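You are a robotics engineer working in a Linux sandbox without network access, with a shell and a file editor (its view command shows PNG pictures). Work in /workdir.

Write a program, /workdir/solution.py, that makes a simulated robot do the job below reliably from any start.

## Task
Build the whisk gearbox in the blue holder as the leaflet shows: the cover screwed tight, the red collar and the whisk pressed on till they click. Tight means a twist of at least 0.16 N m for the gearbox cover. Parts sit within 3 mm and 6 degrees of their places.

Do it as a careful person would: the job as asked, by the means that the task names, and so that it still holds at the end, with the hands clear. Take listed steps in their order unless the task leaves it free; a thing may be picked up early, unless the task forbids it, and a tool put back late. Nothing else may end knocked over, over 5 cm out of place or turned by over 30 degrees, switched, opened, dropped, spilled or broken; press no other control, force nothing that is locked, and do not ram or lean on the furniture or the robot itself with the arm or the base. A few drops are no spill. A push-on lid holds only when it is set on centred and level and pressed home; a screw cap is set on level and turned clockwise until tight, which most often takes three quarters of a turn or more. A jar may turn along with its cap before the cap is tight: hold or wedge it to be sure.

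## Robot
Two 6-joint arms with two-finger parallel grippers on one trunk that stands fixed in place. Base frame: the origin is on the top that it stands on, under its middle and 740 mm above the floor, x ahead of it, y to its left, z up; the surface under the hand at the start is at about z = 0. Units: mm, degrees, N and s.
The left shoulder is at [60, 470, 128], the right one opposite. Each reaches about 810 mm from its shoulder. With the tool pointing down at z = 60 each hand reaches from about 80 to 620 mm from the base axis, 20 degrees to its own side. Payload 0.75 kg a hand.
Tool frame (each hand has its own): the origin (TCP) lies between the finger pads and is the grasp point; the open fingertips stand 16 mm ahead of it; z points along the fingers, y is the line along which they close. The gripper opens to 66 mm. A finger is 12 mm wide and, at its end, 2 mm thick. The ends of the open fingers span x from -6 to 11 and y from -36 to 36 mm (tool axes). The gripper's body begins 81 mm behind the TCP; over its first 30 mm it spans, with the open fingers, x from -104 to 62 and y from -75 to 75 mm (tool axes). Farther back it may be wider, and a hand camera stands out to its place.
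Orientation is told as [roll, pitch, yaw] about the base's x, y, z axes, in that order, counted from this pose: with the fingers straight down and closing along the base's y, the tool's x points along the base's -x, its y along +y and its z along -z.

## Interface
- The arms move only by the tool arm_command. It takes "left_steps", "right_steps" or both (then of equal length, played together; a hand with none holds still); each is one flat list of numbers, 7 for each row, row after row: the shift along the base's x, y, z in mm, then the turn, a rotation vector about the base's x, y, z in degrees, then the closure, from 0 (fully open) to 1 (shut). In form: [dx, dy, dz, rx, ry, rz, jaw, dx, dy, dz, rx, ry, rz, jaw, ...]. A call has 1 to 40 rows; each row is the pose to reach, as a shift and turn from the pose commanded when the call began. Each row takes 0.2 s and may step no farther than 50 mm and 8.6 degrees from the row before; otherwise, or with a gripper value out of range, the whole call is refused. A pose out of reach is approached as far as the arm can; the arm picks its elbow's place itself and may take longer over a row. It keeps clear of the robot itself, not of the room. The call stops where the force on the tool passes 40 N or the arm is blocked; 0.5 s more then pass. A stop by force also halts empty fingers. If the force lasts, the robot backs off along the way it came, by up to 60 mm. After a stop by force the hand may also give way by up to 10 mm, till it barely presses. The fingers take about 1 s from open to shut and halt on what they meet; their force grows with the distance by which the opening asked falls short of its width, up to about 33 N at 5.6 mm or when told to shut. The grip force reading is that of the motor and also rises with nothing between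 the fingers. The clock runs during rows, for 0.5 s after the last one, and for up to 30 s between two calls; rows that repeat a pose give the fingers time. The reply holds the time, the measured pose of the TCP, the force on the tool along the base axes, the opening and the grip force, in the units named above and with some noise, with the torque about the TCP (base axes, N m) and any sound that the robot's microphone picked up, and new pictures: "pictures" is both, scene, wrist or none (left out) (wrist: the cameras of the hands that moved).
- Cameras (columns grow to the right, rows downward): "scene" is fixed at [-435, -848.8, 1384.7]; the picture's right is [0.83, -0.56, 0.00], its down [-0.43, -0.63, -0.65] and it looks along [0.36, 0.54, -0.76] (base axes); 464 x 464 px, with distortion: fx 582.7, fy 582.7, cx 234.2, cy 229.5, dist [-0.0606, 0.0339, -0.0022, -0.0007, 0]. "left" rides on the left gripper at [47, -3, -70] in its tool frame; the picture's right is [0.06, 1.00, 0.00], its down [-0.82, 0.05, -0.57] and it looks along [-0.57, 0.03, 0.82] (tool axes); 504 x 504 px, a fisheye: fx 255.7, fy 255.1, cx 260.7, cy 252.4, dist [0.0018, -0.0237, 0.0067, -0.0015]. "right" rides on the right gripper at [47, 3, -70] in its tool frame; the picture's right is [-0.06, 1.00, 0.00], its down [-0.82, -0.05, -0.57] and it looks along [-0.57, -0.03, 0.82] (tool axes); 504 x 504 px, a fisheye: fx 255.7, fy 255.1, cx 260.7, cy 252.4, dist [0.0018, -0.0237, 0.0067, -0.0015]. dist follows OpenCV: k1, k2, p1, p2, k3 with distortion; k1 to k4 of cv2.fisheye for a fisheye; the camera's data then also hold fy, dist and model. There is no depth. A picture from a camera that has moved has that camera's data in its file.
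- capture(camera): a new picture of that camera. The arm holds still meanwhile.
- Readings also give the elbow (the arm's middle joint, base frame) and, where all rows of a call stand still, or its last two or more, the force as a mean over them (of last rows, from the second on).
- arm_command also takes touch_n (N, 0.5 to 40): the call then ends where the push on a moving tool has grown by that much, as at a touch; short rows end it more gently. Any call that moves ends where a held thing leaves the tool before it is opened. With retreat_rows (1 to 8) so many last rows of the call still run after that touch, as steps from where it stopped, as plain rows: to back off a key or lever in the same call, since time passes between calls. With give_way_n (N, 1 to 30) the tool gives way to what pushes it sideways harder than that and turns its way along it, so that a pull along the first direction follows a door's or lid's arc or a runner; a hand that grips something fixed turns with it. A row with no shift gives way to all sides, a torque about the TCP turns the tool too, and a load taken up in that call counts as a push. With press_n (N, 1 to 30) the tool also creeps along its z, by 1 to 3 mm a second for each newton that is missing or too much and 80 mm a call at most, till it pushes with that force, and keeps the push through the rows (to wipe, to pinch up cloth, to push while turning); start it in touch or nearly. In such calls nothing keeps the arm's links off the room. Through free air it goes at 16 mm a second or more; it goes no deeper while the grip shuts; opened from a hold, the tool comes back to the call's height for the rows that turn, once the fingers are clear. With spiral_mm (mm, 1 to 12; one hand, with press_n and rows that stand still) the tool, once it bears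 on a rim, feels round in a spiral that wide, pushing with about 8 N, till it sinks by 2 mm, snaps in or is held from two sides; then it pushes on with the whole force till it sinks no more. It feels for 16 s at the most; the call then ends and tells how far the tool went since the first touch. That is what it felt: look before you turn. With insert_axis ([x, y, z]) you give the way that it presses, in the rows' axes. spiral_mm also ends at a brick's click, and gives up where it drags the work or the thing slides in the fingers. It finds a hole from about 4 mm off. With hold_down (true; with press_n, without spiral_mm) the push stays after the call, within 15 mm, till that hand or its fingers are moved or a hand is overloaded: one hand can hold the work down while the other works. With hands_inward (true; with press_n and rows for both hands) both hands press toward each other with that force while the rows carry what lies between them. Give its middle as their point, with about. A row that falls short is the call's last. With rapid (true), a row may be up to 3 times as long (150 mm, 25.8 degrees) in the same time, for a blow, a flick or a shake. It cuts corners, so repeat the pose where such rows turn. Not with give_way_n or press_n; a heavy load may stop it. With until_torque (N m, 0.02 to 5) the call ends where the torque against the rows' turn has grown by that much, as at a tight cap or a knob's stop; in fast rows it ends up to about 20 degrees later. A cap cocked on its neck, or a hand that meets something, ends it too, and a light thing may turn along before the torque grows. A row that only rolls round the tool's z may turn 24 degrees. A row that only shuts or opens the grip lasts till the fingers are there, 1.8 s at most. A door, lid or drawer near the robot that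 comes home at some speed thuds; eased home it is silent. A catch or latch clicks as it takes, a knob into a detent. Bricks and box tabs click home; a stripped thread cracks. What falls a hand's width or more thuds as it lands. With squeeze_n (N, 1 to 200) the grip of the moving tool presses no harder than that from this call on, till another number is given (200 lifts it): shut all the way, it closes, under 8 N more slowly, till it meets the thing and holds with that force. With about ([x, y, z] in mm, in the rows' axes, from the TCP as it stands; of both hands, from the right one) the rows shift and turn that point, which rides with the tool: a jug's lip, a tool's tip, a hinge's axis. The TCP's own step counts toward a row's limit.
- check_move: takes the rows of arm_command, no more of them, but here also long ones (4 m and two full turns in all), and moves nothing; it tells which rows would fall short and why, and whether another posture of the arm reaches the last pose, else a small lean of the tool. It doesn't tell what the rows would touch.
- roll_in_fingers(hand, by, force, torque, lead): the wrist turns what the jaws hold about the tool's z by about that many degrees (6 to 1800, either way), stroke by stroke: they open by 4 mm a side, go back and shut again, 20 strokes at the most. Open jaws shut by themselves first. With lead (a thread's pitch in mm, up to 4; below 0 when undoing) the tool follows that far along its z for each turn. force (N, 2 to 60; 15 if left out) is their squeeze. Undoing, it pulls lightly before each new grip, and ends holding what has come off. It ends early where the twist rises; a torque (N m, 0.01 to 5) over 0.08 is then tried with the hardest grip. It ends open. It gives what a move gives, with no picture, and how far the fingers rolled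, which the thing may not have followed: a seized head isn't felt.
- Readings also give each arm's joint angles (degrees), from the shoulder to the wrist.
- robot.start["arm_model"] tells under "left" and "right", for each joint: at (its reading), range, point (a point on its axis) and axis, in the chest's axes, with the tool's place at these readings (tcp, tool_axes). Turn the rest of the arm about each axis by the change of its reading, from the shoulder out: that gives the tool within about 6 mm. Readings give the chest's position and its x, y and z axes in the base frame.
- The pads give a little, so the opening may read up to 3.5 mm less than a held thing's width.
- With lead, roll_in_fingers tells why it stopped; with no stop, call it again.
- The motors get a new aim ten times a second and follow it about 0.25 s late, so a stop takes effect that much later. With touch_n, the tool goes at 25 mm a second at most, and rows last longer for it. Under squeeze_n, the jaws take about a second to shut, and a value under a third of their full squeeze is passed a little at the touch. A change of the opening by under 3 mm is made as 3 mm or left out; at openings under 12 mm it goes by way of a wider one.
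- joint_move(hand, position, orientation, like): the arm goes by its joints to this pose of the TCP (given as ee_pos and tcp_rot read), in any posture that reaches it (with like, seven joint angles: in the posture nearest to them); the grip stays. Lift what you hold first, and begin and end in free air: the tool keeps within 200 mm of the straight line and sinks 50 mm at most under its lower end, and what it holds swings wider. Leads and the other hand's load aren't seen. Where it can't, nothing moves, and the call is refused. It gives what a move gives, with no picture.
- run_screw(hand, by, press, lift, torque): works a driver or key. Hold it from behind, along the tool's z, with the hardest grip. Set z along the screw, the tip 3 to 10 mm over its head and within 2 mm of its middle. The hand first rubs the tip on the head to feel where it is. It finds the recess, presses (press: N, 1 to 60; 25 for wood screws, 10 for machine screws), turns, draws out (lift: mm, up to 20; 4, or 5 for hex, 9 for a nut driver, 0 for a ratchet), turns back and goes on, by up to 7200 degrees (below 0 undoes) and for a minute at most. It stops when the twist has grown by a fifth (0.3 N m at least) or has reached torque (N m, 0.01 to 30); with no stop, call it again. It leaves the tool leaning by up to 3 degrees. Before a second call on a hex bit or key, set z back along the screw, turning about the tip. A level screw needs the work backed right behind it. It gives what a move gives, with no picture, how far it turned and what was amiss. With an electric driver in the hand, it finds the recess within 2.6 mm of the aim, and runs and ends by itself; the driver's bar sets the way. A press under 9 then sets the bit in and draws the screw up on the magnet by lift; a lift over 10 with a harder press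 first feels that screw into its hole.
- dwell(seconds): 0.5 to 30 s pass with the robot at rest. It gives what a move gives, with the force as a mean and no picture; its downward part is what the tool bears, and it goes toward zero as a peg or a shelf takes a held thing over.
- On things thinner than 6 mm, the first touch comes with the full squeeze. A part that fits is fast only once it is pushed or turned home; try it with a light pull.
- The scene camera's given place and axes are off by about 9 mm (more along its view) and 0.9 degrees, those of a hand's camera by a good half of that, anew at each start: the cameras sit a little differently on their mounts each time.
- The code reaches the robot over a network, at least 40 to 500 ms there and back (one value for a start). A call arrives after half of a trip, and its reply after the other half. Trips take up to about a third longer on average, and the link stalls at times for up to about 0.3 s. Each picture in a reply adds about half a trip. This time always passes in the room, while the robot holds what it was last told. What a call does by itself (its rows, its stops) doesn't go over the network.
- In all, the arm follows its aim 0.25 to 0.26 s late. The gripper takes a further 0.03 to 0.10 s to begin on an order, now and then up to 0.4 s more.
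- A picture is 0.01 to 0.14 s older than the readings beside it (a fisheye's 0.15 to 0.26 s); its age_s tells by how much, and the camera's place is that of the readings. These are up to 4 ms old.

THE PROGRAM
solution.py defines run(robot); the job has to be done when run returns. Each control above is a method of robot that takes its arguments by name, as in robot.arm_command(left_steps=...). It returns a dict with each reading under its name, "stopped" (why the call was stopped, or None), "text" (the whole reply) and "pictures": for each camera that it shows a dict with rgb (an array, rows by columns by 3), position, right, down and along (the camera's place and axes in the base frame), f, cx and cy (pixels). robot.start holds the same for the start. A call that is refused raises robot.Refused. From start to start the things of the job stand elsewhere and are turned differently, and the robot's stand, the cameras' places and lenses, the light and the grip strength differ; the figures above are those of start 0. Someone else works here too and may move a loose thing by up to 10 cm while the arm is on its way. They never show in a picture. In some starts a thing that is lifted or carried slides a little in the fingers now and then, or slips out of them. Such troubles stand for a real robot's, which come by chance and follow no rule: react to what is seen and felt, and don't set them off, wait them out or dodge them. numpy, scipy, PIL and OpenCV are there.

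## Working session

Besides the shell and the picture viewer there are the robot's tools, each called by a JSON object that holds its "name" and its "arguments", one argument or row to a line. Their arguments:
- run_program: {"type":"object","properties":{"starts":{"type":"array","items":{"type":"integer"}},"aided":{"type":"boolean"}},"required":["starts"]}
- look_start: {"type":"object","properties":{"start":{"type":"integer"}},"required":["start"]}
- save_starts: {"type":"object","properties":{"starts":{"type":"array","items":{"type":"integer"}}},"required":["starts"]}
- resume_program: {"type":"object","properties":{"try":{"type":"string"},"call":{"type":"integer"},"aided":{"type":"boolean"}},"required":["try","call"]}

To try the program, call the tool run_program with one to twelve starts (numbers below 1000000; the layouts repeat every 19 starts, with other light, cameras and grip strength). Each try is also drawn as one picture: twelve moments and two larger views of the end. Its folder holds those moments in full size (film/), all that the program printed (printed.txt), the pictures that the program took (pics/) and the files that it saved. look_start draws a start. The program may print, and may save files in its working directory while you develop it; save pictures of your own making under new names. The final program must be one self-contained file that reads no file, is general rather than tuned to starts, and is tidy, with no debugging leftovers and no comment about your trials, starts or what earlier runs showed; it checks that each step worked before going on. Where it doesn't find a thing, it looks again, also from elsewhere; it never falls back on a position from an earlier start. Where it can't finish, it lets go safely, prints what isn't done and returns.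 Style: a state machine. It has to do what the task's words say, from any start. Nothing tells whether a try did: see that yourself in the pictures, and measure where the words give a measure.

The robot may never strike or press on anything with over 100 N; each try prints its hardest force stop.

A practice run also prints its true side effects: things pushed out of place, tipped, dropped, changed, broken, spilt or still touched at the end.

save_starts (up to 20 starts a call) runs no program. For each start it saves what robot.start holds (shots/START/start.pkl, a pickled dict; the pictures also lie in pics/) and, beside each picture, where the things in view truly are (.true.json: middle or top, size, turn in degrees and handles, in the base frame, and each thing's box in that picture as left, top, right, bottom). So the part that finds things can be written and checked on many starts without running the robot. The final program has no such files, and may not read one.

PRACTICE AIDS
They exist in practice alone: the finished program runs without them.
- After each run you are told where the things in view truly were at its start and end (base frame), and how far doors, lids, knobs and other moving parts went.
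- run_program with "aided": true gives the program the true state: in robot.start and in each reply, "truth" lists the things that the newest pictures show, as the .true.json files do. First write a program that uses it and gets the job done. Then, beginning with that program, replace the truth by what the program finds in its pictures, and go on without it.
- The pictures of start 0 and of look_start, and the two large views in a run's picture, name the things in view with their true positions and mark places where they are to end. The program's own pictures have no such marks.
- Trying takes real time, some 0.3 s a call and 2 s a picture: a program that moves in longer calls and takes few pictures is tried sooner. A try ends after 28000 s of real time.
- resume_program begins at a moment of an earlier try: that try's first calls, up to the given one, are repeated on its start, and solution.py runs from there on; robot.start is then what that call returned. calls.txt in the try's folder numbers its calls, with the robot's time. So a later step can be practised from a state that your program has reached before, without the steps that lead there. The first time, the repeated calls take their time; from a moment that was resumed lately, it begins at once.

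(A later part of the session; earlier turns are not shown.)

```bash
cd /workdir; cat src/70_build.py
```

```text
# ---------------------------------------------------------------- the state machine

SPINS = np.arange(-180, 180, 15)
DITHER = (0, -1, 1, -2, 2)
LOOKOUTS = [np.array([x, y, 0.0]) for x in (40, 220, 400) for y in range(-360, 361, 180)]
ROLLS = np.add.outer([0, 180], [0, -5, 5, -10, 10, -18, 18, -28, 28]).ravel()
GRASP_MARGINS = {18: 0.0, 11: 1.5, 6: 8.0, 2: 120.0}
RELOCATION = 400.0
MOST_TROUBLES = 8
COVER_SQUEEZE, COVER_TWIST = 20, 0.3

# A pose that an arm may go to with its fingers so far open, the poses that it must reach from there, and what it is for.
Option = collections.namedtuple('Option', 'cost arm opening goal onward plan', defaults=((), None))


def back(tool, distance):
    """The tool's pose drawn back along the fingers."""
    return tool + -distance * tool.R[:, 2]


def crowding(points, obstacles):
    """The cost of coming so near to the obstacles and the bench."""
    room = np.r_[obstacles.clearances(points), points[:, 2].min()]
    return (60 / (room + 0.5) ** 2).sum() if room.min() > -0.3 else np.inf


class Build:
    """Each state does one thing, checks it and returns the next state, or raises Trouble."""

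    def __init__(self, robot):
        self.robot, self.bench = robot, Bench()
        self.arms = [Arm(robot, side, self.bench) for side in ('left', 'right')]
        self.arm, self.thing = self.arms[0], None
        self.held, self.direct = None, True
        self.spin, self.nudge, self.landings = 0.0, np.zeros(3), 0
        self.stroke, self.turned, self.stalls = [], 0, 0
        self.pressing = None
        self.last_seen = LOOKOUTS[7]
        self.troubles, self.chance = 0, np.random.default_rng(0)

    def run(self):
        state = self.survey
        while state:
            try:
                state = state()
            except (Trouble, self.robot.Refused) as trouble:
                state = self.recover(trouble)

    @property
    def wanted(self):
        """The parts that are still to be set, in their order."""
        return [part for part, _ in STEPS[len(self.bench.built):]]

    @property
    def part(self):
        return self.thing.part

    def target(self, height):
        """The pose of the next part at this height over its place."""
        return self.bench.holder.pose @ Pose(STEPS[len(self.bench.built)][1] + height * Z)

    def next_step(self):
        built = self.bench.built
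        if built and not built[-1].done:
            return self.reach_cover if built[-1].part is COVER else self.reach_top
        return self.approach if self.wanted else self.finish

    def complete(self):
        """Books the last part as done."""
        thing = self.bench.built[-1]
        thing.done, thing.local = True, thing.local.at_height(HOMES.get(thing.part, thing.part.seat))
        self.troubles = 0
        return self.next_step

    # -------------------------------------------------------- getting about

    def go_home(self, arm):
        self.arm = arm
        if not arm.travel(arm.home, self.bench.obstacles()):
            raise Trouble('an arm finds no way home')

    def go_to_best(self, options):
        """Goes to the cheapest option that can be reached, with the other arm out of the way.

        After troubles, chance has a say, so that the same thing is not tried over and over.
        """
        options = sorted((option for option in options if option.cost < np.inf),
                         key=lambda option: option.cost + self.troubles * self.chance.random())
        for _ in range(30):
            if not options:
                break
            best = options[0]
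            for other in self.arms:
                if other is not best.arm and length(other.tool.p - other.home.p) > 60:
                    self.go_home(other)
            self.arm, best.arm.asked_opening = best.arm, min(best.opening, FULL_OPENING)
            if self.arm.travel(best.goal, self.bench.obstacles(), best.onward, look=True):
                return best
            options = [option for option in options if option.arm is not best.arm or np.abs(best.goal.gap(option.goal)).max() > 11]
        raise OutOfReach('no arm can get there')

    def view_of(self, place, distance, arms, twist=0.0):
        """Looks at the place from above and between the fingers."""
        obstacles, outline, options = self.bench.obstacles(), hand_outline(FULL_OPENING), []
        for arm in arms:
            sight = arm.eye.in_tool().p + distance * unit(Z - 0.4 * X)
            for axes, lean in ((tool_axes(yaw, -lean), lean) for yaw in SPINS[::2] for lean in (0, 15, 30)):
                pose = Pose(place - axes @ sight, axes)
                cost = arm.awkwardness(pose, 0, twist * arm.sign) + (lean / 15) ** 2 + (arm is not self.arm)
                options.append(Option(cost + crowding(pose(outline) - 15 * Z, obstacles), arm, FULL_OPENING, pose))
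        return self.go_to_best(options).arm.look(afresh=True)

    # -------------------------------------------------------- finding

    def survey(self):
        """Looks over the bench, finds the fixtures and the parts, and calibrates both arms at the holder."""
        bench, views = self.bench, [arm.look(afresh=True) for arm in self.arms]
        for count, (x, y, pitch) in enumerate(((330, 220, 0), (200, 220, 20), (400, 130, 0), (260, 320, 10))):
            for self.arm in self.arms * (count < 2 or not bench.holder.known):
                if self.arm.travel(Pose([x, y * self.arm.sign, 230], tool_axes(0, pitch)), Obstacles(bench.robot), look=True):
                    views.append(self.arm.look(afresh=True))
        if not bench.holder.known:
            raise Trouble('the holder is not in sight')
        bench.survey(self.wanted, views)
        for arm in self.arms:
            for distance, twist in ((250, -30), (165, 40)):
                views.append(self.view_of(bench.holder.pose([0, 0, 30]), distance, [arm], twist))
        bench.survey(self.wanted, views)
        bench.surveyed = True
        return self.approach

    def search(self):
        """Looks for the next part from one place after another, beginning where it was last seen."""
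        bench, views = self.bench, []
        for place in [self.last_seen * (1 - Z)] + sorted(LOOKOUTS, key=lambda place: length(place - self.last_seen)):
            try:
                views.append(self.view_of(place, 250, self.arms))
            except OutOfReach:
                continue
            bench.forget_absent(views[-1])
            bench.find(self.wanted, views[-3:])
            if any(thing.part is self.wanted[0] for thing in bench.loose):
                return self.approach
        bench.refuted = []
        raise Trouble(f'the {self.wanted[0].name} is nowhere to be seen')

    # -------------------------------------------------------- taking

    def placings(self, arm, held, spins):
        """The cost of each way of setting the part home, held like this and turned by each of the spins."""
        part, obstacles = self.part, self.bench.obstacles(self.thing)
        outline, rise = hand_outline(part.width + 8), part.meet + 18 - part.release
        poses = [spun(self.target(part.release), spin) @ held.inverse() for spin in spins]
        return np.array([arm.awkwardness(pose, rise) + crowding(pose(outline), obstacles) for pose in poses])

    def grasps(self):
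        """The ways to take the thing; their plans are its pose in the hand, and whether it can be set home like that."""
        part, obstacles, options = self.part, self.bench.obstacles(self.thing), []
        between = np.vstack([finger_outline(opening, [0]) for opening in (0, part.width / 2, part.width)])
        outlines = {margin: np.vstack([hand_outline(part.width + margin), between]) for margin in GRASP_MARGINS}
        for arm, (lean, lean_cost) in itertools.product(self.arms, part.leans.items()):
            held = part.held(lean)
            placings = self.placings(arm, held, SPINS) if part is self.wanted[0] else np.full(len(SPINS), np.inf)
            for index, spin in enumerate(SPINS if is_upright(self.thing.pose) else ROLLS):
                grasp = spun(self.thing.pose, spin) @ held.inverse()
                cost, margin = min((crowding(grasp(outlines[key]), obstacles) + extra, key) for key, extra in GRASP_MARGINS.items())
                if cost < np.inf:
                    placing = (placings[index % 8::8] if part is DECK else placings).min()
                    cost += arm.awkwardness(grasp, 50) + lean_cost + (grasp.R[2, 1] / 0.1) ** 2 + min(placing, RELOCATION)
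                    hover = back(grasp, 45 if part is WHISK else max(28, part.shape.height - part.grip + 12))
                    plan = spun(held, -spin), placing < RELOCATION
                    options.append(Option(cost, arm, part.width + max(margin, 6), hover, [grasp], plan))
        return options

    def still_there(self, span):
        """Looks at the thing; gives the state to go on with if it is gone or has fallen over."""
        upright, self.last_seen = is_upright(self.thing.pose), self.thing.pose.p
        if not self.bench.confirm(self.thing, self.arm.look(), span, self.troubles > 0):
            return self.back_off
        return self.back_off if is_upright(self.thing.pose) != upright else None

    def approach(self):
        """Takes a hand over the next part, or over the whisk if that is in the way, and looks whether it is still there."""
        loose = sorted(self.bench.loose, key=lambda thing: length(thing.pose.p - self.bench.holder.pose.p))
        things = [thing for thing in loose if thing.part is self.wanted[0]]
        if not things:
            return self.search
        whisks = [thing for thing in loose if thing.part is WHISK and thing not in things]
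        towering = [thing for thing in whisks if is_upright(thing.pose)]
        near = [thing for thing in whisks if Obstacles(thing.shape.obstacles(thing.pose)).clearances(things[0].pose.p).min() < 40]
        for self.thing in towering + things + near:
            try:
                self.held, self.direct = self.go_to_best(self.grasps()).plan
            except OutOfReach:
                continue
            return self.still_there(12) or self.close_in
        self.last_seen = things[0].pose.p
        self.bench.loose.remove(things[0])
        raise Trouble(f'no hand can take the {self.wanted[0].name}')

    def close_in(self):
        """Brings the fingertips close to the part, and looks once more."""
        hand = self.thing.pose @ self.held.inverse()
        self.arm.move(back(hand, 12), 5, look=True)
        otherwise = self.still_there(4)
        if is_upright(self.thing.pose):
            self.held = Pose(self.held.p, hand.R.T @ self.thing.pose.R)
        return otherwise or self.grasp

    def grasp(self):
        """Goes down round the part, shuts the fingers and measures how the part sits in them."""
        arm, part = self.arm, self.part
        self.bench.loose.remove(self.thing)
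        arm.settle(self.thing.pose @ self.held.inverse(), (1.5, min(2.5, (arm.opening - part.width) / 4), 1.2))
        arm.set_opening(0, look=True)
        if not -3.5 < arm.opening - part.width < 2:
            raise Trouble(f'the fingers shut to {arm.opening:.0f} mm on the {part.name}')
        self.held = arm.tool.inverse() @ self.thing.pose
        arm.load = part.shape.hull(self.held)
        self.measure_hold(arm.look(), 0.1)
        return self.carry if self.direct else self.put_down

    def measure_hold(self, view, slack):
        """Measures where the part sits in the hand; slack is how far it may have slid along its axis."""
        arm, shape = self.arm, self.part.shape
        if arm.opening < self.part.width - 4:
            raise Trouble(f'the {self.part.name} has left the fingers')
        axis = unit(self.held.R[:, 2] * [1, 0, 1])
        axes, spans = np.array([np.cross(Y, axis), Y, axis]).T, (4, 0.2, slack)
        held = Pose(self.held.p * [1, 0, 1], turn_onto(self.held.R[:, 2], axis) @ self.held.R if self.part is DECK else axes)
        if self.part is WHISK:
            axes, spans = axes @ turn(-90 * Y), (6, 0.2, 0.05, 0.01, 0.1, 1)
        pose = shape.locate(view, arm.tool @ held, spans, arm.tool @ Pose(FINGERTIP - self.part.depth * Z, axes))[0]
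        self.held = arm.tool.inverse() @ (by_pins(view, pose, 15) if self.part is DECK else pose)
        arm.load = shape.hull(self.held)

    def put_down(self):
        """Sets the held part down on a free spot, from where it can be taken anew."""
        arm, thing, obstacles = self.arm, self.thing, self.bench.obstacles()
        outline, options = hand_outline(self.part.width + 14), []
        for (cost, pose), spin in itertools.product(self.bench.free_spots(thing), (0, 180)):
            hand = spun(pose, spin) @ self.held.inverse()
            cost += crowding(hand(outline) + Z, obstacles)
            if cost < np.inf and thing.shape is self.part.fallen:
                anew = spun(pose, 180) @ self.part.held(RIGHTING_LEAN).inverse()
                cost += min(RELOCATION, crowding(anew(outline), obstacles) + min(either.awkwardness(anew, 50) for either in self.arms))
            if cost < np.inf:
                options.append(Option(cost + arm.awkwardness(hand, 50), arm, 0, hand + 20 * Z, [hand], spun(pose, spin)))
        thing.pose = self.go_to_best(options).plan
        arm.look()
        arm.move(thing.pose @ self.held.inverse() + -Z, 2, contact=True)
        self.bench.loose.append(thing)
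        self.let_go(self.part.width + 14, 35)
        if not self.direct and self.part is self.wanted[0]:
            self.direct = True
            raise Trouble(f'the {self.part.name} had to be set down and taken anew')
        return self.next_step

    # -------------------------------------------------------- setting

    def hand_at(self, height):
        return spun(self.target(height) + self.nudge, self.spin + 4 * DITHER[self.landings]) @ self.held.inverse()

    def miss(self):
        """How far the part's foot is from where it is meant to meet the build."""
        return (self.arm.tool @ self.held).p - self.target(self.part.meet).p - self.nudge

    def carry(self):
        """Takes the part over its place."""
        spins, options = [0, 120, 240] if self.part is DECK else SPINS, []
        self.landings, self.nudge, self.bench.clicked = 0, np.zeros(3), False
        for self.spin, cost in zip(spins, self.placings(self.arm, self.held, spins)):
            options.append(Option(cost, self.arm, 0, self.hand_at(self.part.meet + 18), [self.hand_at(self.part.release)], self.spin))
        self.spin = self.go_to_best(options).plan
        return self.aim

    def aim(self):
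        """Comes down in ever shorter steps, correcting at each; after a miss it aims a little nearer or farther."""
        arm, part, before = self.arm, self.part, self.held.p
        view = arm.look()
        self.measure_hold(view, 0.3)
        if self.landings and part is not WHISK and length(self.held.p - before) > 1.3:
            raise Trouble(f'the {part.name} has tilted in the fingers')
        line_of_sight = unit((self.target(0).p - view.pose.p) * (1 - Z))
        self.nudge = line_of_sight * DITHER[self.landings] * (1.2 if part is WHISK else 0.7)
        if part in CARRIERS:
            self.nudge += self.bench.shift_of(CARRIERS[part], view.without(view.tool(arm.load)))
        for count in range(10):
            aside, above = length(self.miss()[:2]), self.miss()[2]
            if above < 5.5 and aside < 0.7 + 0.05 * count:
                return self.land
            above = max(0.45 * above, min(3.5, above - 0.6)) if above > 2 else 7
            arm.move(self.hand_at(part.meet + above), 3, look=count == 0)
            if count == 0:
                self.measure_hold(arm.look(), 0.3)
            if self.miss()[2] > above + 4:
                break
        return self.lift_again

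    def land(self):
        """Lowers the part, and tells by the height it gets to whether it went on."""
        arm, part = self.arm, self.part
        lowest = part.release - (3 if part.release == part.seat else 0.5)
        for height in dict.fromkeys([max(lowest, part.meet - 10), lowest]):
            arm.move(self.hand_at(height), 2, look=True, contact=True)
            arm.look()
            allowed = max(height + 3, part.release) + (4.5 if part in PRESS_OPENINGS else 2.5)
            if self.miss()[2] > min(-1.5 if part is WHISK else -2.5, allowed - part.meet) or length(self.miss()[:2]) > 3:
                return self.lift_again
        return self.push_in if part is WHISK else self.release

    def push_in(self):
        """Pushes the whisk's shank down to its catch, so that it stands by itself."""
        for push in (6, 11):
            self.arm.follow([self.hand_at(WHISK.seat - 3)] * 6, look=True, contact=True, push=push)
            self.measure_hold(self.arm.look(), 0.3)
            if self.bench.clicked or self.miss()[2] < WHISK.seat + 0.7 - WHISK.meet:
                return self.release
        return self.lift_again

    def lift_again(self):
        """Lifts the part off the build, for another try at setting it."""
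        self.arm.move(self.hand_at(self.part.meet + 14), 4, look=True)
        if self.landings + 1 == len(DITHER):
            raise Trouble(f'the {self.part.name} does not go on')
        self.landings += 1
        return self.aim

    def release(self):
        """Lets go, draws back and looks whether the part is in its place."""
        bench, part = self.bench, self.part
        bench.built.append(Built(part, bench.holder, bench.holder.pose.inverse() @ self.target(part.seat)))
        bench.built[-1].done = part not in HOMES
        self.let_go(part.width + (5 if part is PINION else 9), 45 if part is WHISK else max(30, part.shape.height - part.grip + 15))
        if part is not WHISK and bench.showing(bench.built[-1], self.arm.look()) < 0.2:
            self.give_up_last()
        return self.complete if bench.built[-1].done or (part in PRESS_OPENINGS and bench.clicked) else self.next_step

    def give_up_last(self):
        """The last part is not where it was set, and has to be found again."""
        thing = self.bench.built.pop()
        self.last_seen = thing.pose.p
        raise Trouble(f'the {thing.part.name} is not in its place')

    def let_go(self, opening, distance):
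        arm, self.arm.load = self.arm, None
        arm.move(arm.tool)
        arm.set_opening(opening)
        if arm.opening < arm.asked_opening - 3:
            raise Trouble('the fingers do not open')
        arm.move(back(arm.tool, distance), 5, look=True)

    # -------------------------------------------------------- fastening

    def reach_cover(self):
        """Takes a hand round the cover where it can turn it the farthest in one stroke."""
        obstacles, outline, options = self.bench.obstacles(*self.bench.built), hand_outline(FULL_OPENING), []
        axis = Pose(self.bench.holder.pose.p).at_height(COVER.seat - 3)
        for arm, (lean, lean_cost) in itertools.product(self.arms, COVER.leans.items()):
            poses = 2 * [spun(axis, spin) @ COVER.held(lean).inverse() for spin in range(360, 0, -5)]
            costs = np.tile([arm.awkwardness(pose, 50) + crowding(pose(outline), obstacles) for pose in poses[:72]], 2)
            for most in (39, 20):
                cost, first, count = min((costs[first:first + count].mean() + 200 / count, first, count)
                                         for first in range(72) for count in range(8, most, 3))
                options.append(Option(cost + lean_cost, arm, FULL_OPENING, back(poses[first], 50), poses[first:first + count]))
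        self.stroke, self.stalls = self.go_to_best(options).onward, 0
        self.arm.look()
        self.arm.move(self.stroke[0], 5)
        return self.screw

    def screw(self):
        """Turns the cover by one stroke; it is tight once the twist has stopped two strokes running."""
        arm = self.arm
        arm.settle(self.stroke[0], (1.5, 1.5, 2.5))
        arm.set_opening(0, COVER_SQUEEZE)
        if abs(arm.opening - COVER.width) > 3:
            raise Trouble('the fingers miss the cover')
        arm.follow(self.stroke[1:], contact=True, push=3, until_torque=COVER_TWIST)
        reached = np.argmin([length(pose.gap(arm.tool)[3:]) for pose in self.stroke])
        self.turned += 5 * reached
        self.stalls = (self.stalls * (reached < 4) + 1) * bool(arm.reply['stopped'])
        if self.turned > 2500 or (self.stalls == 2 and self.turned < 270):
            raise Trouble('the cover does not run down its thread')
        if self.stalls == 2:
            self.let_go(FULL_OPENING, 50)
            return self.complete
        arm.set_opening(FULL_OPENING)
        arm.follow(self.stroke[reached::-1])
        return self.screw

    def reach_top(self):
        """Takes the fingertips over the part that is to be pressed home."""
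        thing, options = self.bench.built[-1], []
        opening, top = PRESS_OPENINGS[thing.part], thing.pose + thing.shape.height * Z
        obstacles, outline = self.bench.obstacles(*self.bench.built), hand_outline(opening)
        for arm, (lean, lean_cost), spin in itertools.product(self.arms, PRESS_LEANS.items(), SPINS):
            tip = FINGERTIP if lean == 0 else FINGER_OUTLINE[1 if lean > 0 else 2] * [1, 0, 1]
            pose = spun(top, spin) @ Pose(tip, tool_axes(0, -lean).T).inverse()
            cost = arm.awkwardness(pose, 20) + crowding(pose(outline), obstacles) + lean_cost + (arm is not self.arm)
            options.append(Option(cost, arm, opening, pose + 14 * Z, [pose]))
        self.pressing = self.go_to_best(options).onward[0]
        self.arm.look()
        return self.press

    def press(self):
        """Pushes on the part's top, harder each time, till it clicks."""
        arm, bench = self.arm, self.bench
        arm.settle(self.pressing + 5 * Z, (1, 1, 2))
        for push in range(12, 50, 6):
            arm.follow([self.pressing + -2 * Z] * 9, rest=2, contact=True, push=push)
            missed = self.pressing.p[2] - arm.tool.p[2] > 10
            if bench.clicked or missed or arm.reading('force')[2] > 33:
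                break
        arm.move(self.pressing + 20 * Z, 5)
        if bench.clicked:
            return self.complete
        if missed:
            self.give_up_last()
        raise Trouble(f'the {bench.built[-1].part.name} does not click')

    # -------------------------------------------------------- troubles, and the end

    def recover(self, trouble):
        """Counts the trouble against the present step, and gives up when there were too many."""
        print('Trouble:', trouble)
        self.troubles += 1
        return self.back_off if self.troubles <= MOST_TROUBLES else self.finish

    def holds(self):
        """Whether the part is in the fingers; if it has slipped out, it will be looked for below the hand."""
        if self.arm.load is not None and self.arm.opening < self.part.width - 4:
            self.arm.load, self.last_seen = None, self.arm.tool(FINGERTIP)
        return self.arm.load is not None

    def back_off(self):
        """Gets the hand into free air, so that the step can begin afresh."""
        arm = self.arm
        arm.stand()
        if self.holds():
            return self.put_down
        outline = arm.tool(hand_outline(arm.opening))
        if arm.opening > arm.asked_opening + 3:
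            self.let_go(arm.opening + 9, 30)
        elif min(self.bench.obstacles().clearances(outline).min(), outline[:, 2].min() - 15) < 8:
            arm.move(back(arm.tool, 25), 5)
        return self.next_step if self.bench.surveyed else self.survey

    def finish(self):
        """Sets down what is held, clears the hands and tells what is not done."""
        clearing = [self.put_down] * self.holds() + [self.back_off] * (self.troubles > MOST_TROUBLES)
        for action in clearing + [functools.partial(self.go_home, arm) for arm in self.arms]:
            try:
                action()
            except (Trouble, self.robot.Refused) as trouble:
                print('Trouble:', trouble)
        left = [f'fasten the {thing.part.name}' for thing in self.bench.built if not thing.done]
        left += [f'set the {part.name}' for part in self.wanted]
        print('Not done: ' + ', '.join(left) if left else 'The gearbox is built.')


def run(robot):
    Build(robot).run()
```

```bash
cd /workdir; cat src/50_parts.py src/55_kit.py
```

```text
# ---------------------------------------------------------------- parts

def silhouette(eye, centre, radius, low, high, colour, count=12):
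    """The two sides of an upright cylinder, as seen from the eye."""
    spread = np.arccos(min(1.0, radius / length((eye - centre)[:2]))) / RAD
    feet = {side: centre + radius * towards(heading(eye - centre) + side * spread) for side in (1, -1)}
    return Edges.join(*(Edges.line(*(foot + np.outer([low, high][::side], Z)), colour, count, 1) for side, foot in feet.items()))


def pin_outlines(eye, pins):
    """The outlines of the deck's pins, as seen from the eye."""
    outlines = []
    for pin in pins:
        foot, cap = Edges.circle(1.9, 16, ANY, 12, pin), Edges.circle(1.7, 25, ANY, 12, pin)
        outlines += [foot[foot.wall_seen(eye) > 0], cap[cap.wall_seen(eye) < 0.1]]
        outlines += [silhouette(eye, pin, 1.9, 15.5, 25, ANY, 6)] if length((eye - pin)[:2]) > 15 else []
    return Edges.join(*outlines)


def by_pins(view, pose, span):
    """The deck's pose, turned by up to span degrees so that its x points to a pin."""
    eye, angles = pose.inverse()(view.pose.p), np.arange(-span, span, 1.0)
    scores = [view.contrast(pin_outlines(eye, Holder.PINS @ turn(angle * Z).T).placed(pose), np.zeros((1, 3)))[0] for angle in angles]
    return spun(pose, angles[np.convolve(scores, np.hanning(9), 'same').argmax()])


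class Shape:
    """A round part that stands with its foot at z = 0.

    drums: radius and top of its stacked cylinders; face: inner and outer radius, height and shade of its main face;
    rings: circles that show all round; rims: circles that show only where the wall below them is hidden;
    feet: the same, where the wall above them shows; rough: circles too ragged to measure by;
    walls: radius, bottom, top and colour of sides that show against the bench; pins: where pins stand on it.
    """

    def __init__(self, drums, face, rings=(), rims=(), feet=(), rough=(), walls=(), pins=(), blur=0.6):
        self.drums, self.face, self.walls, self.pins, self.blur = drums, face, walls, pins, blur
        self.rings, self.rims, self.feet, self.rough = ([Edges.circle(*circle) for circle in group]
                                                        for group in (rings, rims, feet, rough))
        self.radius, self.height = max(radius for radius, _ in drums), drums[-1][1]

    def groups(self, pose, eye, rough):
        """The edges that show from the eye, feature by feature."""
        eye = pose.inverse()(eye)
        groups = self.rings + [rim[rim.wall_seen(eye) < 0.03] for rim in self.rims]
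        groups += [foot[foot.wall_seen(eye) > 0.03] for foot in self.feet] + (self.rough if rough else [])
        groups += [pin_outlines(eye, self.pins)] if len(self.pins) else []
        for radius, low, high, colour in self.walls:
            groups += [silhouette(eye, np.zeros(3), radius, low, high, colour)] * bool(length(eye[:2]) > 2 * radius)
        for radius, top in self.drums:
            groups = [edges[(length(edges.points[:, :2]) < radius + 0.5)
                            | ~behind_cylinder(edges.points, eye, np.zeros(3), radius + 1, top)] for edges in groups]
        return [edges.placed(pose) for edges in groups if len(edges)]

    def hull(self, pose):
        feet = [0.0] + [top for _, top in self.drums]
        return pose(np.vstack([Edges.circle(radius + 1, z, ANY, 16).points
                               for (radius, top), foot in zip(self.drums, feet) for z in (foot, top)]))

    def obstacles(self, pose):
        return [Obstacle(pose, pose.p[2] + top, radius=radius) for radius, top in self.drums]

    def resting(self, place, direction, heights):
        """The pose in which it rests at the place; heights gives what lies below."""
        return Pose(place, turn(direction * Z)).at_height(heights(place))

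    def likeness(self, rgb):
        """How like the main face these colours are, from 0 to 1."""
        red, green, blue = np.moveaxis(np.log(rgb + 8), -1, 0)
        shade = np.array(self.face[3])
        spread = 0.13 + 0.3 * length(shade[:2])
        return np.exp(-0.5 * (((red - green - shade[0]) ** 2 + (blue - green - shade[1]) ** 2) / spread ** 2
                              + ((green - shade[2]) / 0.45) ** 2))

    def candidates(self, views, heights, obstacles):
        """Poses in which the part may stand, going by its main face alone."""
        inner, outer, height, _ = self.face
        above = Map(views, height + 3, 1.5 if outer < 20 else 2.5)
        radius = length(above.offsets(outer))
        score = above.mean(self.likeness(above.rgb), (radius >= inner) & (radius <= outer - 0.6))
        score *= above.along(Edges.circle(outer, 0, ANY))
        poses = [self.resting(place, 0, heights) for place in above.peaks(score, 24, outer)]
        return [pose for pose in poses if obstacles.clearances(self.hull(pose + 4 * Z)).min() > -4.5][:8]

    def colouring(self, view, pose):
        """How well the main face's colour shows at this pose, from 0 to 1."""
        inner, outer, height, _ = self.face
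        pixels = view.project(pose(Edges.circle((inner + outer) / 2, height, ANY, 24).points))
        return np.sort(self.likeness(view.colours(pixels[None])[0]) * view.is_clear(pixels))[8:].mean()

    def presence(self, view, pose):
        """How well the part's edges and colour show at this pose, from 0 to 1."""
        shares = [view.contrast(edges, np.zeros((1, 3)))[0] for edges in self.groups(pose, view.pose.p, True)]
        return float(np.sqrt(self.colouring(view, pose)) * np.prod(np.maximum(shares, 0.02)) ** (1 / len(shares)))

    def refit(self, view, pose, heights, span):
        """The pose within about span of this one in which the part rests in the view."""
        return self.locate(view, pose, (span, span, 0.1))[0]

    def locate(self, view, pose, spans, frame=None):
        """Finds the part near the pose; gives its pose and the share of its edges that fit.

        spans: how far it may be shifted along the frame's axes and, if there are six, turned about them.
        It is searched for along the first two, and then measured along all.
        """
        frame = frame or Pose(pose.p)
        grids = np.meshgrid(*(0.5 * np.arange(-int(2 * span), int(2 * span) + 1) for span in spans[:2]))
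        offsets = np.stack([grid.ravel() for grid in grids], 1) @ frame.R.T[:2]
        scores = sum(view.contrast(edges, offsets) for edges in self.groups(pose, view.pose.p, True))
        offset = offsets[(scores - 1e-4 * length(offsets)).argmax()]
        pose, frame, view = pose + offset, frame + offset, view.blurred(self.blur)
        local, stiffness, change = frame.inverse() @ pose, np.diag(np.minimum(spans, 3.0) ** -2), np.zeros(6)
        for reach in (4, 3, 2, 2):
            edges = view.visible(Edges.join(*self.groups(pose, view.pose.p, False)))
            if len(edges) < 10:
                return pose, 0.0
            distance, slope, found = view.match(edges, reach, 4)
            slope = np.c_[slope @ frame.R, np.cross(edges.points - frame.p, slope) @ frame.R * RAD][:, :len(spans)]
            weight = edge_weights(distance, found, reach)
            change[:len(spans)] += np.linalg.solve(stiffness + slope.T @ (slope * weight[:, None]),
                                                   slope.T @ (weight * distance) - stiffness @ change[:len(spans)])
            pose = frame @ Pose(change[:3], turn(change[3:])) @ local
        return pose, float((found & (np.abs(distance) < 0.8)).mean())


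class Rod(Shape):
    """A slim round part that may lie on its side; its z runs from its tip.

    PROFILE: places along it and its radii there; BALANCE: the place where its weight acts;
    SIDES: radius, start, end, colour and number of points of the stretches whose sides show;
    STEPS: radius, place, colour and number of points of their ends; SLACK: how far a rough fit may be off along it.
    """

    PROFILE = BALANCE = SIDES = STEPS = SLACK = None

    def radii(self, along):
        return np.interp(along, *self.PROFILE)

    def hull(self, pose):
        return pose(np.vstack([Edges.circle(radius + 1, z, ANY, 8).points for z, radius in self.PROFILE.T]))

    def obstacles(self, pose):
        along = np.arange(0, self.height - 3, 6.0)
        return [Obstacle(Pose(point), point[2] + radius, radius=radius + 1)
                for point, radius in zip(pose(np.outer(along, Z)), self.radii(along + 3))]

    def resting(self, place, direction, heights):
        """The pose in which it lies with its balance point over the place."""
        along = np.arange(0.5, self.height, 1.0)
        under = heights(place * (1 - Z) + np.outer(along - self.BALANCE, towards(direction))) + np.minimum(self.radii(along), 20.7)
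        rises = np.arange(-14, 14.1, 0.25)
        balance = (under - np.outer(np.sin(rises * RAD), along - self.BALANCE)).max(1)
        axes = turn(direction * Z) @ turn((90 - rises[balance.argmin()]) * Y)
        return Pose([place[0], place[1], balance.min()], axes) + -self.BALANCE * axes[:, 2]

    def groups(self, pose, eye, rough):
        eye = pose.inverse()(eye)
        groups = [silhouette(eye, np.zeros(3), *side) for side in self.SIDES]
        for radius, z, colour, count in self.STEPS:
            angles = heading(eye) + np.linspace(-55, 55, count)
            groups.append(Edges(radius * towards(angles) + z * Z, towards(angles + 90), colour))
        return [edges.placed(pose) for edges in groups]

    def climb(self, views, pose, heights, step):
        """The lying pose near this one in which it shows best."""
        def rate(guess):
            return sum(self.presence(view, self.resting(guess, guess[2], heights)) for view in views)

        best, swing = np.r_[pose(self.BALANCE * Z)[:2], heading(pose.R[:, 2])], 140 / self.height * Z
        score = rate(best)
        while step > 0.4:
            along, across = towards([best[2], best[2] + 90])
            ways = np.array([2 * along, across, swing - 0.8 * across, swing + 0.5 * across])
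            guesses = best + step * np.vstack([ways, -ways])
            scores = [rate(guess) for guess in guesses]
            if max(scores) > score + 1e-3:
                best, score = guesses[np.argmax(scores)], max(scores)
            else:
                step /= 2
        return self.resting(best, best[2], heights)

    def refit(self, view, pose, heights, span):
        if is_upright(pose):
            return self.locate(view, pose, (min(span, 6), min(span, 6), 0.5))[0]
        pose = self.climb([view], pose, heights, span / 4)
        frame = Pose(pose(0.3 * self.height * Z), pose.R @ turn(-90 * Y))
        return self.locate(view, pose, (self.SLACK, 2, 1, 0.01, 1, 2), frame)[0]


class FallenPinion(Rod):
    """The pinion on its side: a brass head on a steel shaft."""

    PROFILE, BALANCE, SLACK = np.array([[0, 9, 9, 18], [2.3, 2.3, 6.3, 6.3]]), 12.0, 2
    SIDES = ((2.2, 0, 8.5, ANY, 6), (6.3, 9, 18, RED, 6))
    STEPS = ((1.5, 0, ANY, 3), (6.0, 9, RED, 8), (6.0, 18, -RED, 8))

    def __init__(self):
        super().__init__([(2.5, 9), (6.3, 18)], (0, 7, 13.5, (0.2, -0.55, 5.1)))

    def near(self, view, head, heights):
        """The pose in which it shows best with its head near the line of sight through this point."""
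        sight = head - view.pose.p
        place = head + sight * (heights(head) + 6 - head[2]) / sight[2]
        guesses = [self.resting(place - 1.5 * towards(direction), direction, heights) for direction in range(0, 360, 15)]
        return max((self.locate(view, guess, (4, 4, 0.1))[0] for guess in guesses), key=functools.partial(self.presence, view))

    def colouring(self, view, pose):
        head, shaft = (view.colours(view.project(pose(np.outer(np.arange(*span), Z)))[None]) for span in ((11, 17), (1, 6)))
        return self.likeness(head).mean() * (1 - np.maximum(greenness(shaft), self.likeness(shaft)).mean())


class Whisk(Rod):
    """The whisk, from the tip of the shank to the top of the balloon."""

    PROFILE = np.array([[0, 11, 11, 16, 16, 55, 55, 75, 95, 105, 114, 123, 131, 137, 139],
                        [2.4, 2.4, 5.0, 5.0, 6.85, 6.85, 4, 9.5, 17.5, 20.5, 21.5, 19.5, 14.5, 7, 1]])
    BALANCE, SLACK = 65.0, 18
    SIDES = ((2.4, 1, 11, ANY, 8), (5.0, 11, 16, ANY, 4), (6.85, 17, 48, ANY, 14))
    STEPS = ((1.9, 0, ANY, 5), (5.0, 11, ANY, 9), (6.4, 16, ANY, 11), (4.2, 55, ANY, 7))

    def __init__(self):
        super().__init__([(6.85, 55), (21.5, 139)], None)
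        along = np.arange(60, 136, 4.0)
        wires = np.array([self.radii(along)[:, None] * towards(angle) + along[:, None] * Z for angle in range(0, 360, 36)])
        self.wires = Edges(wires.reshape(-1, 3), unit(np.gradient(wires, axis=1)).reshape(-1, 3), ANY)

    def candidates(self, views, heights, obstacles):
        """Poses in which it may lie, going by the run of its wires."""
        above, directions = Map(views, 20, 2.0), np.arange(0, 360, 8)
        above.seen *= [obstacles.distances(row * (1 - Z)).min(0) > 4 for row in above.points]
        wires = self.wires[self.wires.points[:, 0] > -1]
        scores = np.array([above.along(wires.placed(self.resting(np.zeros(3), direction, lambda points: 0)))
                           for direction in directions])
        poses = []
        for place in above.peaks(scores.max(0), 4, 25):
            direction = directions[scores[:, (above.points == place).all(-1)].argmax()]
            poses += [self.resting(place, direction, heights), self.resting(place + 80 * towards(direction), direction + 180, heights)]
        return poses

    def presence(self, view, pose):
        """How well the wires and the handle show at this pose, from 0 to 1."""
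        if not hasattr(view, 'grain'):
            view.grain = view.showing(cv2.GaussianBlur(grain(view.smooth), (0, 0), 1.2))
        shares = []
        for edges in (self.wires.placed(pose), Edges.join(*self.groups(pose, view.pose.p, True)[:3])):
            pixels = view.project(edges.points)
            clear = view.is_clear(pixels)
            tangents = (view.project(edges.points + 0.05 * edges.tangents) - pixels)[:, ::-1]
            shares.append(dot(view.grain.colours(pixels[None])[0], grain_weights(tangents)) @ clear / max(clear.sum(), 0.6 * len(clear)))
        axis = view.project(pose(np.outer(np.arange(2, 55, 3), Z)))
        return 0.6 * shares[0] + 0.4 * shares[1] - 0.3 * greenness(view.colours(axis[None])).mean()
LEANS = {lean: (lean / (10 if lean > 0 else 13)) ** 2 for lean in (0, 12, -12, 24, -24, 38, -38)}
RIGHTING_LEAN = -52


class Part:
    """What is known beforehand of one kind of part.

    shape: how it looks standing loose; fallen: how it looks on its side, if it can fall;
    seated: the features to measure it by in the build, if others go onto it;
    width, grip: where the fingertips take it, as its width there and the height above its foot;
    meet, seat, release: the height of its foot where it first meets the build, where it is home and where it is let go;
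    leans: the angles between its axis and the fingers at which it can be held, each with its cost;
    depth: how far the fingertips pass the grip.
    """

    def __init__(self, name, shape, width, grip, meet, seat, release=None, leans=LEANS, depth=0, fallen=None, seated=None):
        self.name, self.shape, self.fallen, self.width, self.grip = name, shape, fallen, width, grip
        self.meet, self.seat, self.release, self.leans, self.depth = meet, seat, release or seat, leans, depth
        self.seated = Shape(shape.drums, shape.face, **seated) if seated else shape

    def held(self, lean):
        """Its pose in the tool frame when it is held at this lean."""
        axes = tool_axes(0, -lean).T
        grip = max(self.grip, 2.5 + 5 * np.sin(abs(lean) * RAD))
        return Pose(FINGERTIP - self.depth * Z - grip * axes[:, 2], axes)


PINION = Part('brass pinion', Shape(
    [(2.5, 9), (6.3, 18)], (0, 5.7, 18, (0.2, -0.55, 5.1)),
    rings=[(5.7, 18, RED + BRIGHT)], blur=1.8), 12, 13, 36, 27, release=32,
    leans={**LEANS, -45: 30, RIGHTING_LEAN: 32, -68: 40, -90: 40, -112: 45, -130: 50}, fallen=FallenPinion())
WHITE_PLANET = Part('white planet gear', Shape(
    [(7.6, 9)], (2.8, 6.8, 9, (0, 0.03, 5.5)),
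    rings=[(2.05, 9, -BRIGHT, 24)], rough=[(6.9, 9, BRIGHT + RED)]), 13, 2.5, 46, 36)
BELL = Part('yellow bell gear', Shape(
    [(22.5, 12), (6.3, 26)], (9, 22.5, 12, (0.1, -0.6, 5.35)),
    rims=[(22.5, 12, -BLUE, 72)]), 45, 5.5, 46, 36)
DECK = Part('pin deck', Shape(
    [(25.6, 16)], (9, 25.6, 16, (0, 0.04, 5.2)),
    rings=[(6.8, 16, -BRIGHT, 36)], rims=[(25.6, 16, ANY, 72)]), 51, 7, 52, 36,
    seated=dict(rims=[(25.6, 16, ANY, 72)], pins=Holder.PINS))
BLACK_PLANET = Part('black planet gear', Shape(
    [(7.6, 9)], (2.8, 6.8, 9, (-0.08, 0.15, 4.25)),
    rims=[(6.9, 9, -BRIGHT)], feet=[(6.9, 0, -BRIGHT)], blur=1.8), 13, 2.5, 62, 52)
SPINDLE = Part('spindle gear', Shape(
    [(22.5, 12), (4.9, 40)], (9, 22.5, 12, (0, 0.04, 5.45)),
    rings=[(3.0, 40, -BRIGHT, 24)], rims=[(22.5, 12, ANY, 72)], walls=[(4.9, 14, 38, -BRIGHT)]), 45, 4.5, 62, 53,
    seated=dict(rings=[(21.95, 12, BRIGHT, 90)], feet=[(4.9, 12, -BRIGHT, 36)]))
BUSH = Part('brass bush', Shape(
    [(7.7, 9)], (5.2, 7.7, 9, (0.08, -0.38, 5.15)),
    rings=[(7.7, 9, BRIGHT - BLUE), (5.2, 9, BLUE - BRIGHT, 32)]), 15, 2.5, 93, 65)
BEARING = Part('spindle bearing', Shape(
    [(11.7, 8)], (5.5, 11.2, 8, (-0.02, 0.05, 4.7)),
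    rings=[(10.2, 8, -BRIGHT), (7.2, 8, BRIGHT, 36), (5.3, 8, -BRIGHT, 32)]), 23, 2.5, 93, 74)
COVER = Part('gearbox cover', Shape(
    [(28.5, 42), (23, 51), (15, 59), (10.5, 68)], (0, 28.5, 42, (0.02, 0.03, 4.1)),
    rings=[(5.2, 68, -3 * BRIGHT, 36)], rims=[(28.5, 42, -BRIGHT, 72)]), 57, 33, 52, 32)
COLLAR = Part('nose collar', Shape(
    [(14.6, 10.5)], (6.5, 14.6, 10.5, (0.95, 0.08, 4.5)),
    rings=[(5.8, 10.5, -RED, 36)], rims=[(14.6, 10.2, RED)], walls=[(14.6, 0, 8.5, RED)]), 29, 3, 94, 87)
WHISK = Part('wire whisk', Whisk(), 13.5, 28, 93, 87, leans={46: 3.0, 54: 0.5, 62: 0.0, 70: 0.5, 78: 2.0, 90: 10.0}, depth=4.5)

# The leaflet's steps: each part, and its place in the holder's frame.
AXIS = np.zeros(3)
STEPS = [(PINION, AXIS), *((WHITE_PLANET, pin) for pin in Holder.PINS), (BELL, AXIS), (DECK, AXIS),
         *((BLACK_PLANET, pin) for pin in Holder.PINS), (SPINDLE, AXIS), (BUSH, AXIS), (BEARING, AXIS),
         (COVER, AXIS), (COLLAR, AXIS), (WHISK, AXIS)]
CARRIERS = {BLACK_PLANET: DECK, BUSH: SPINDLE, BEARING: SPINDLE, WHISK: COLLAR}
HOMES = {COVER: 26, COLLAR: 86, WHISK: 81}
PRESS_OPENINGS = {COLLAR: 17, WHISK: 12}
PRESS_LEANS = {**LEANS, 50: 25.0, -50: 20.0}
PARTS = list(dict.fromkeys(part for part, _ in STEPS))
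```

```bash
cd /workdir; cat src/60_bench.py src/45_map.py
```

```text
# ---------------------------------------------------------------- the bench

class Thing:
    """A loose part and where it is."""

    def __init__(self, part, pose):
        self.part, self.pose = part, pose

    @property
    def shape(self):
        return self.part.shape if is_upright(self.pose) else self.part.fallen or self.part.shape


class Built:
    """A part in the holder; local is its place in the holder's frame, and done tells that it needs no more work."""

    def __init__(self, part, holder, local):
        self.part, self.shape, self.holder, self.local, self.done = part, part.shape, holder, local, False

    @property
    def pose(self):
        return self.holder.pose @ self.local


class Bench:
    """What is known of the things on the bench."""

    def __init__(self):
        self.belief = Belief()
        self.holder = Holder(self.belief)
        self.block = Box(self.belief, (22, 70), 18, 18, RED + BRIGHT, [('bare', 44, 92), (None, 30, 80), ('pale', 17, 63)])
        self.boxes = [self.block] + [
            Box(self.belief, (110, 116), 17, 4, colour, [('bare', 140, 146), (None, 120, 126), (kind, 104, 110)])
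            for kind, colour in (('blue', BLUE), ('pale', RED + BRIGHT))]
        self.robot = [Obstacle(Pose([-10, 0, 0]), top, radius=radius) for radius, top in ((55, 65), (45, 120), (28, 600))]
        self.robot += [Obstacle(Pose([x, side * 470, 0]), top, radius=radius) for side in (1, -1)
                       for x, radius, top in ((60, 105, 30), (60, 85, 190), (-80, 85, 60))]
        self.leaflet = []
        self.loose, self.built, self.refuted = [], [], []
        self.surveyed = self.clicked = False

    def learn(self, view, afresh, load):
        """Calibrates the view's arm by the fixtures that show in it; afresh, they are sought all over it."""
        fixtures, sighted = [self.holder] + self.boxes, {}
        self.holder.built = [(length(thing.local.p[:2]) + radius, thing.local.p[2] + top)
                             for thing in self.built for radius, top in thing.shape.drums]
        if afresh:
            above = Map([view], 18, 3.0)
            for fixture in fixtures:
                pose, score = above.match(fixture.looks, np.arange(-44, 45, 4))
                if score > 0.84:
                    sighted[fixture] = pose
        hints = {fixture: view.project(pose(fixture.rim.points)) for fixture, pose in sighted.items()}
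        for box in self.boxes:
            self.belief.loosen(box.slot, [0.2, 0.2, 0.05])
        near = [fixture for fixture, pose in sighted.items() if length(pose.p - fixture.pose.p) < 70]
        view.eye.learn(view, [fixture for fixture in fixtures if fixture.known], {key: hints[key] for key in near}, load)
        for fixture, pose in sighted.items():
            if fixture not in view.matched and (fixture in self.boxes or not fixture.known):
                before, known, matched = self.belief.saved(), fixture.known, view.matched
                fixture.put(pose)
                view.eye.learn(view, [fixture], {fixture: hints[fixture]}, load)
                if view.matched.get(fixture, (0, 0))[1] < 25:
                    self.belief.restore(before)
                    fixture.known = known
                view.matched.update(matched)

    def heights(self, points):
        """The height of what lies under these points, loose things left out."""
        heights = np.zeros(np.shape(points)[:-1])
        for fixture in self.boxes + [self.holder]:
            if fixture is self.holder:
                heights[(np.abs(fixture.pose.inverse()(points)[..., :2]) < fixture.PLATE).all(-1)] = fixture.PLATE_TOP
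            heights[fixture.covers(points)] = fixture.top
            heights[fixture.covers(points, -6)] = fixture.floor
        return heights

    def obstacles(self, *but):
        """Everything known to stand on the bench, but for these things and fixtures."""
        obstacles = self.robot + self.leaflet
        for fixture in [self.holder] + self.boxes:
            obstacles += fixture.obstacles() if fixture.known and fixture not in but else []
        for thing in self.loose + self.built:
            obstacles += thing.shape.obstacles(thing.pose) if thing not in but else []
            if thing.part is DECK and thing in self.built:
                obstacles += [Obstacle(Pose(pin), BLACK_PLANET.meet, radius=2) for pin in thing.pose(Holder.PINS)]
        return Obstacles(obstacles)

    def free_spots(self, thing):
        """Poses on the bare bench in which a thing that was taken up can be set down, each with its cost."""
        obstacles, spots = self.obstacles(), []
        half = 0 if is_upright(thing.pose) and thing.part is not WHISK else thing.shape.height / 2
        shape = thing.shape
        for place in np.array([[x, y, 0] for x in range(180, 440, 35) for y in range(-280, 281, 35)], float):
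            for direction in range(0, 360, 30):
                line = place + np.outer(np.linspace(-half, half, 15), towards(direction))
                room = obstacles.clearances(line).min() - shape.radius
                if room > 8 and not self.heights(line).any():
                    spots.append((length(place - thing.pose.p) / 100 + (40 / room) ** 2, place, direction))
        spots.sort(key=lambda spot: spot[0])
        return [(cost, shape.resting(place, direction, self.heights)) for cost, place, direction in spots[:150]]

    # -------------------------------------------------------- finding

    def find_leaflet(self, views):
        """The leaflet is what leans back behind a long straight foot."""
        above = Map(views, 0, 3.0)
        above.seen *= above.points[..., 0] > self.holder.pose.p[0] + 60
        pose, score = above.match([('bare', 8, 205, -14), ('taken', 25, 205, 28)], np.arange(-30, 31, 2), 0.3)
        self.leaflet = [Obstacle(pose + 100 * pose.R[:, 0], 270, (105, 225), lean=0.6)] if score > 0.6 else []

    def sightings(self, part, views):
        """Poses in which a part of this kind shows in the views, each with how well it shows."""
        shape, found = part.shape, []
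        poses = shape.candidates(views, self.heights, self.obstacles(self.block) if part is WHISK else self.obstacles())
        if part is WHISK:
            poses += [Pose(self.block.pose([0, y, 7])) for y in (-42.5, 42.5) if self.block.known]
            poses += [thing.pose.at_height(WHISK.seat) for thing in self.built if thing.part is COLLAR]
        for pose in poses:
            hull = shape.hull(pose)
            showing = [view for view in views if view.is_clear(view.project(hull)).mean() > 0.7]
            blur = {view: length(pose.p - view.pose.p) ** 2 / view.pose.p[2] for view in showing}
            showing = [view for view in sorted(showing, key=blur.get)[:3] if blur[view] < min(1400, 1.7 * min(blur.values()))]
            if not showing:
                continue
            if is_upright(pose):
                fits = [shape.refit(view, pose, self.heights, 5) for view in showing]
            else:
                fits = [shape.climb(showing[:2], pose, self.heights, 4)] * len(showing)
            score = np.mean(sorted(shape.presence(view, fit) for view, fit in zip(showing, fits))[-2:])
            refuted = any(old.part is part and length(old.pose.p - fits[0].p) < 8 for old in self.refuted)
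            if not refuted and Obstacles(self.robot).clearances(shape.hull(fits[0])).min() > -10:
                like_screw = part is WHITE_PLANET and length(self.holder.pose(Holder.SCREWS) - fits[0].p).min() < 7
                found.append((score * (0.4 if like_screw else 1), Thing(part, fits[0])))
        return found

    def find(self, wanted, views):
        """Seeks those of the wanted parts in the views whose places are not known."""
        missing = list(wanted)
        for thing in self.loose:
            missing.remove(thing.part)
        for kinds in ([part for part in PARTS if part is not WHISK], [WHISK]):
            found = [pair for part in kinds if part in missing for pair in self.sightings(part, views)]
            for score, thing in sorted(found, key=lambda pair: -pair[0]):
                apart = thing.part is WHISK or all(
                    length((thing.pose.p - other.pose.p)[:2]) > thing.shape.radius + other.shape.radius - 4
                    for other in self.loose if other.part is not WHISK)
                if score > 0.3 and thing.part in missing and apart:
                    missing.remove(thing.part)
                    self.loose.append(thing)

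    def survey(self, wanted, views):
        """Seeks the leaflet and all wanted parts anew, with the views placed as is now believed."""
        for view in views:
            view.eye.place(view)
        self.loose = []
        self.find_leaflet(views)
        self.find(wanted, views)

    def forget_absent(self, view):
        """Forgets the loose things that would show well in the view but do not."""
        for thing in list(self.loose):
            shape = thing.shape
            if view.is_clear(view.project(shape.hull(thing.pose))).all() and length(thing.pose.p - view.pose.p) < 330:
                pose = thing.pose if thing.part is WHISK else shape.refit(view, thing.pose, self.heights, 5)
                if shape.presence(view, pose) < 0.12:
                    self.loose.remove(thing)

    def confirm(self, thing, view, span, doubtful):
        """Measures where a loose thing is, and tells whether it shows there; if not, it is given up.

        Seen at a slant, a standing part looks like a fallen one, so there it is taken for fallen only if doubtful.
        """
        shape, fallen = thing.shape, thing.part.fallen
        pose = shape.refit(view, thing.pose, self.heights, span)
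        if thing.part is DECK:
            pose = by_pins(view, pose, 60)
        presence = shape.presence(view, pose)
        if fallen and shape is not fallen:
            head = pose(shape.height * Z)
            if doubtful or presence < 0.25 or unit(view.pose.p - head)[2] > np.sin(60 * RAD):
                lying = fallen.near(view, head, self.heights)
                if fallen.presence(view, lying) > 0.3:
                    pose, presence = lying, 1.0
        if presence < 0.25:
            self.loose.remove(thing)
            self.refuted.append(thing)
            return False
        thing.pose = pose
        return True

    # -------------------------------------------------------- the build

    def sight_built(self, thing, view):
        """Where a built part shows in the view, the share of its edges that fit there, and the view without later parts."""
        later = self.built[self.built.index(thing) + 1:]
        view = view.without(*(other.shape.hull(other.pose) for other in later))
        frame = Pose(thing.pose.p, turn(heading(thing.pose.p - view.pose.p) * Z))
        spans = (0.05 if thing.part is COLLAR and thing.done else 2.5, 2.5, 0.1)
        return *thing.part.seated.locate(view, thing.pose, spans, frame), view

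    def shift_of(self, part, view):
        """How far a built part, which has some play, sits beside its place."""
        thing = next(thing for thing in self.built if thing.part is part)
        pose, fit, _ = self.sight_built(thing, view)
        return (pose.p - thing.pose.p) * (1 - Z) * (fit > 0.4)

    def showing(self, thing, view):
        """How well a built part shows in its place, from 0 to 1."""
        pose, _, view = self.sight_built(thing, view)
        return max(thing.part.seated.presence(view, pose), thing.shape.colouring(view, pose))
# ---------------------------------------------------------------- the bench from above

def ramp(values, low, high):
    return np.clip((values - low) / (high - low), 0, 1)


def grain(rgb):
    """The products of an image's slopes down and across, scaled to reach 1 on any clear edge."""
    down, across = (cv2.Sobel(np.log(rgb + 30), cv2.CV_32F, k, 1 - k) for k in (0, 1))
    products = np.stack([dot(down, down), dot(down, across), dot(across, across)], -1)
    return products / (products[..., :1] + products[..., 2:] + 0.3)


def grain_weights(tangents):
    """Weights for grain that reward an edge along these tangents, given down and across, and punish one athwart."""
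    down, across = np.moveaxis(unit(tangents), -1, 0)
    return np.stack([across ** 2 - down ** 2 / 2, -3 * down * across, down ** 2 - across ** 2 / 2], -1)


class Map:
    """Views laid onto a level plane; each cell comes from the view that shows it best."""

    def __init__(self, views, height, cell):
        self.cell, self.grain = cell, None
        self.points = np.stack(np.meshgrid(np.arange(-120, 600, cell), np.arange(-560, 560, cell), [height],
                                           indexing='ij'), -1)[:, :, 0]
        self.rgb, self.sharpness = np.zeros(self.points.shape, np.float32), np.zeros(self.points.shape[:2])
        for view in views:
            pixels = view.project(self.points)
            sharpness = view.is_clear(pixels) * (view.pose.p[2] - height) / length(self.points - view.pose.p) ** 2
            better = sharpness > np.maximum(self.sharpness, 1 / 1400)
            self.rgb[better], self.sharpness[better] = view.colours(pixels)[better], sharpness[better]
        self.seen = (self.sharpness > 0).astype(np.float32)
        shade, bare = tint(self.rgb), ramp(greenness(self.rgb), 0.15, 0.6)
        blue = ramp(shade[..., 2] - shade[..., 0], 0.25, 0.45) * (1 - bare)
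        self.kinds = {'bare': bare, 'taken': 1 - bare, 'blue': blue, 'dark': ramp(self.rgb.max(-1), 135, 105),
                      'pale': ramp(self.rgb.min(-1), 80, 120) * (1 - bare - blue)}

    def offsets(self, half):
        """The offsets of the cells in a square about its middle."""
        steps = np.arange(-(half // self.cell), half // self.cell + 1) * self.cell
        return np.stack(np.meshgrid(steps, steps, [0.0], indexing='ij'), -1)[:, :, 0]

    def mean(self, image, region, least=0.8):
        """The image's mean over the region about each cell; the unseen counts as 0 where less than least is seen."""
        kernel = (region / region.sum()).astype(np.float32)
        total, seen = (cv2.filter2D((layer * self.seen).astype(np.float32), -1, kernel, borderType=cv2.BORDER_CONSTANT)
                       for layer in (image, 1.0))
        return total / np.maximum(seen, least)

    def along(self, edges):
        """How much of these edges shows, either way round, about each cell."""
        if self.grain is None:
            self.grain = grain(self.rgb) * cv2.erode(self.seen, np.ones((5, 5)))[..., None]
        cells = np.round(edges.points[:, :2] / self.cell).astype(int)
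        half = np.abs(cells).max()
        kernel = np.zeros((2 * half + 1, 2 * half + 1, 3), np.float32)
        np.add.at(kernel, tuple((cells + half).T), grain_weights(edges.tangents[:, :2]) / len(edges))
        return sum(cv2.filter2D(self.grain[..., k], -1, kernel[..., k], borderType=cv2.BORDER_CONSTANT) for k in range(3))

    def peaks(self, score, count, apart):
        """The cells with the highest scores, each at least so far from a higher one."""
        score, cells = score.copy(), []
        for _ in range(count):
            cells.append(np.unravel_index(score.argmax(), score.shape))
            cv2.circle(score, tuple(map(int, cells[-1][::-1])), int(apart / self.cell), -1, -1)
        return [self.points[cell] for cell in cells]

    def match(self, looks, yaws, least=0.8):
        """Where something that looks like this stands, and how well it agrees."""
        offsets, scores = self.offsets(1.2 * max(length(box[1:3]) for box in looks)), []
        for yaw in yaws:
            local, painted = offsets @ turn(yaw * Z), np.full(offsets.shape[:2], -1)
            for index, (_, half_x, half_y, *shift) in enumerate(looks):
                painted[(np.abs(local[..., 0] - sum(shift)) < half_x) & (np.abs(local[..., 1]) < half_y)] = index
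            shares = [self.mean(self.kinds[box[0]], painted == index, least) for index, box in enumerate(looks) if box[0]]
            scores.append(np.prod(np.maximum(shares, 0), 0) ** (1 / len(shares)))
        turned, row, column = np.unravel_index(np.argmax(scores), np.shape(scores))
        return Pose(self.points[row, column], turn(yaws[turned] * Z)).at_height(0), scores[turned][row, column]
```

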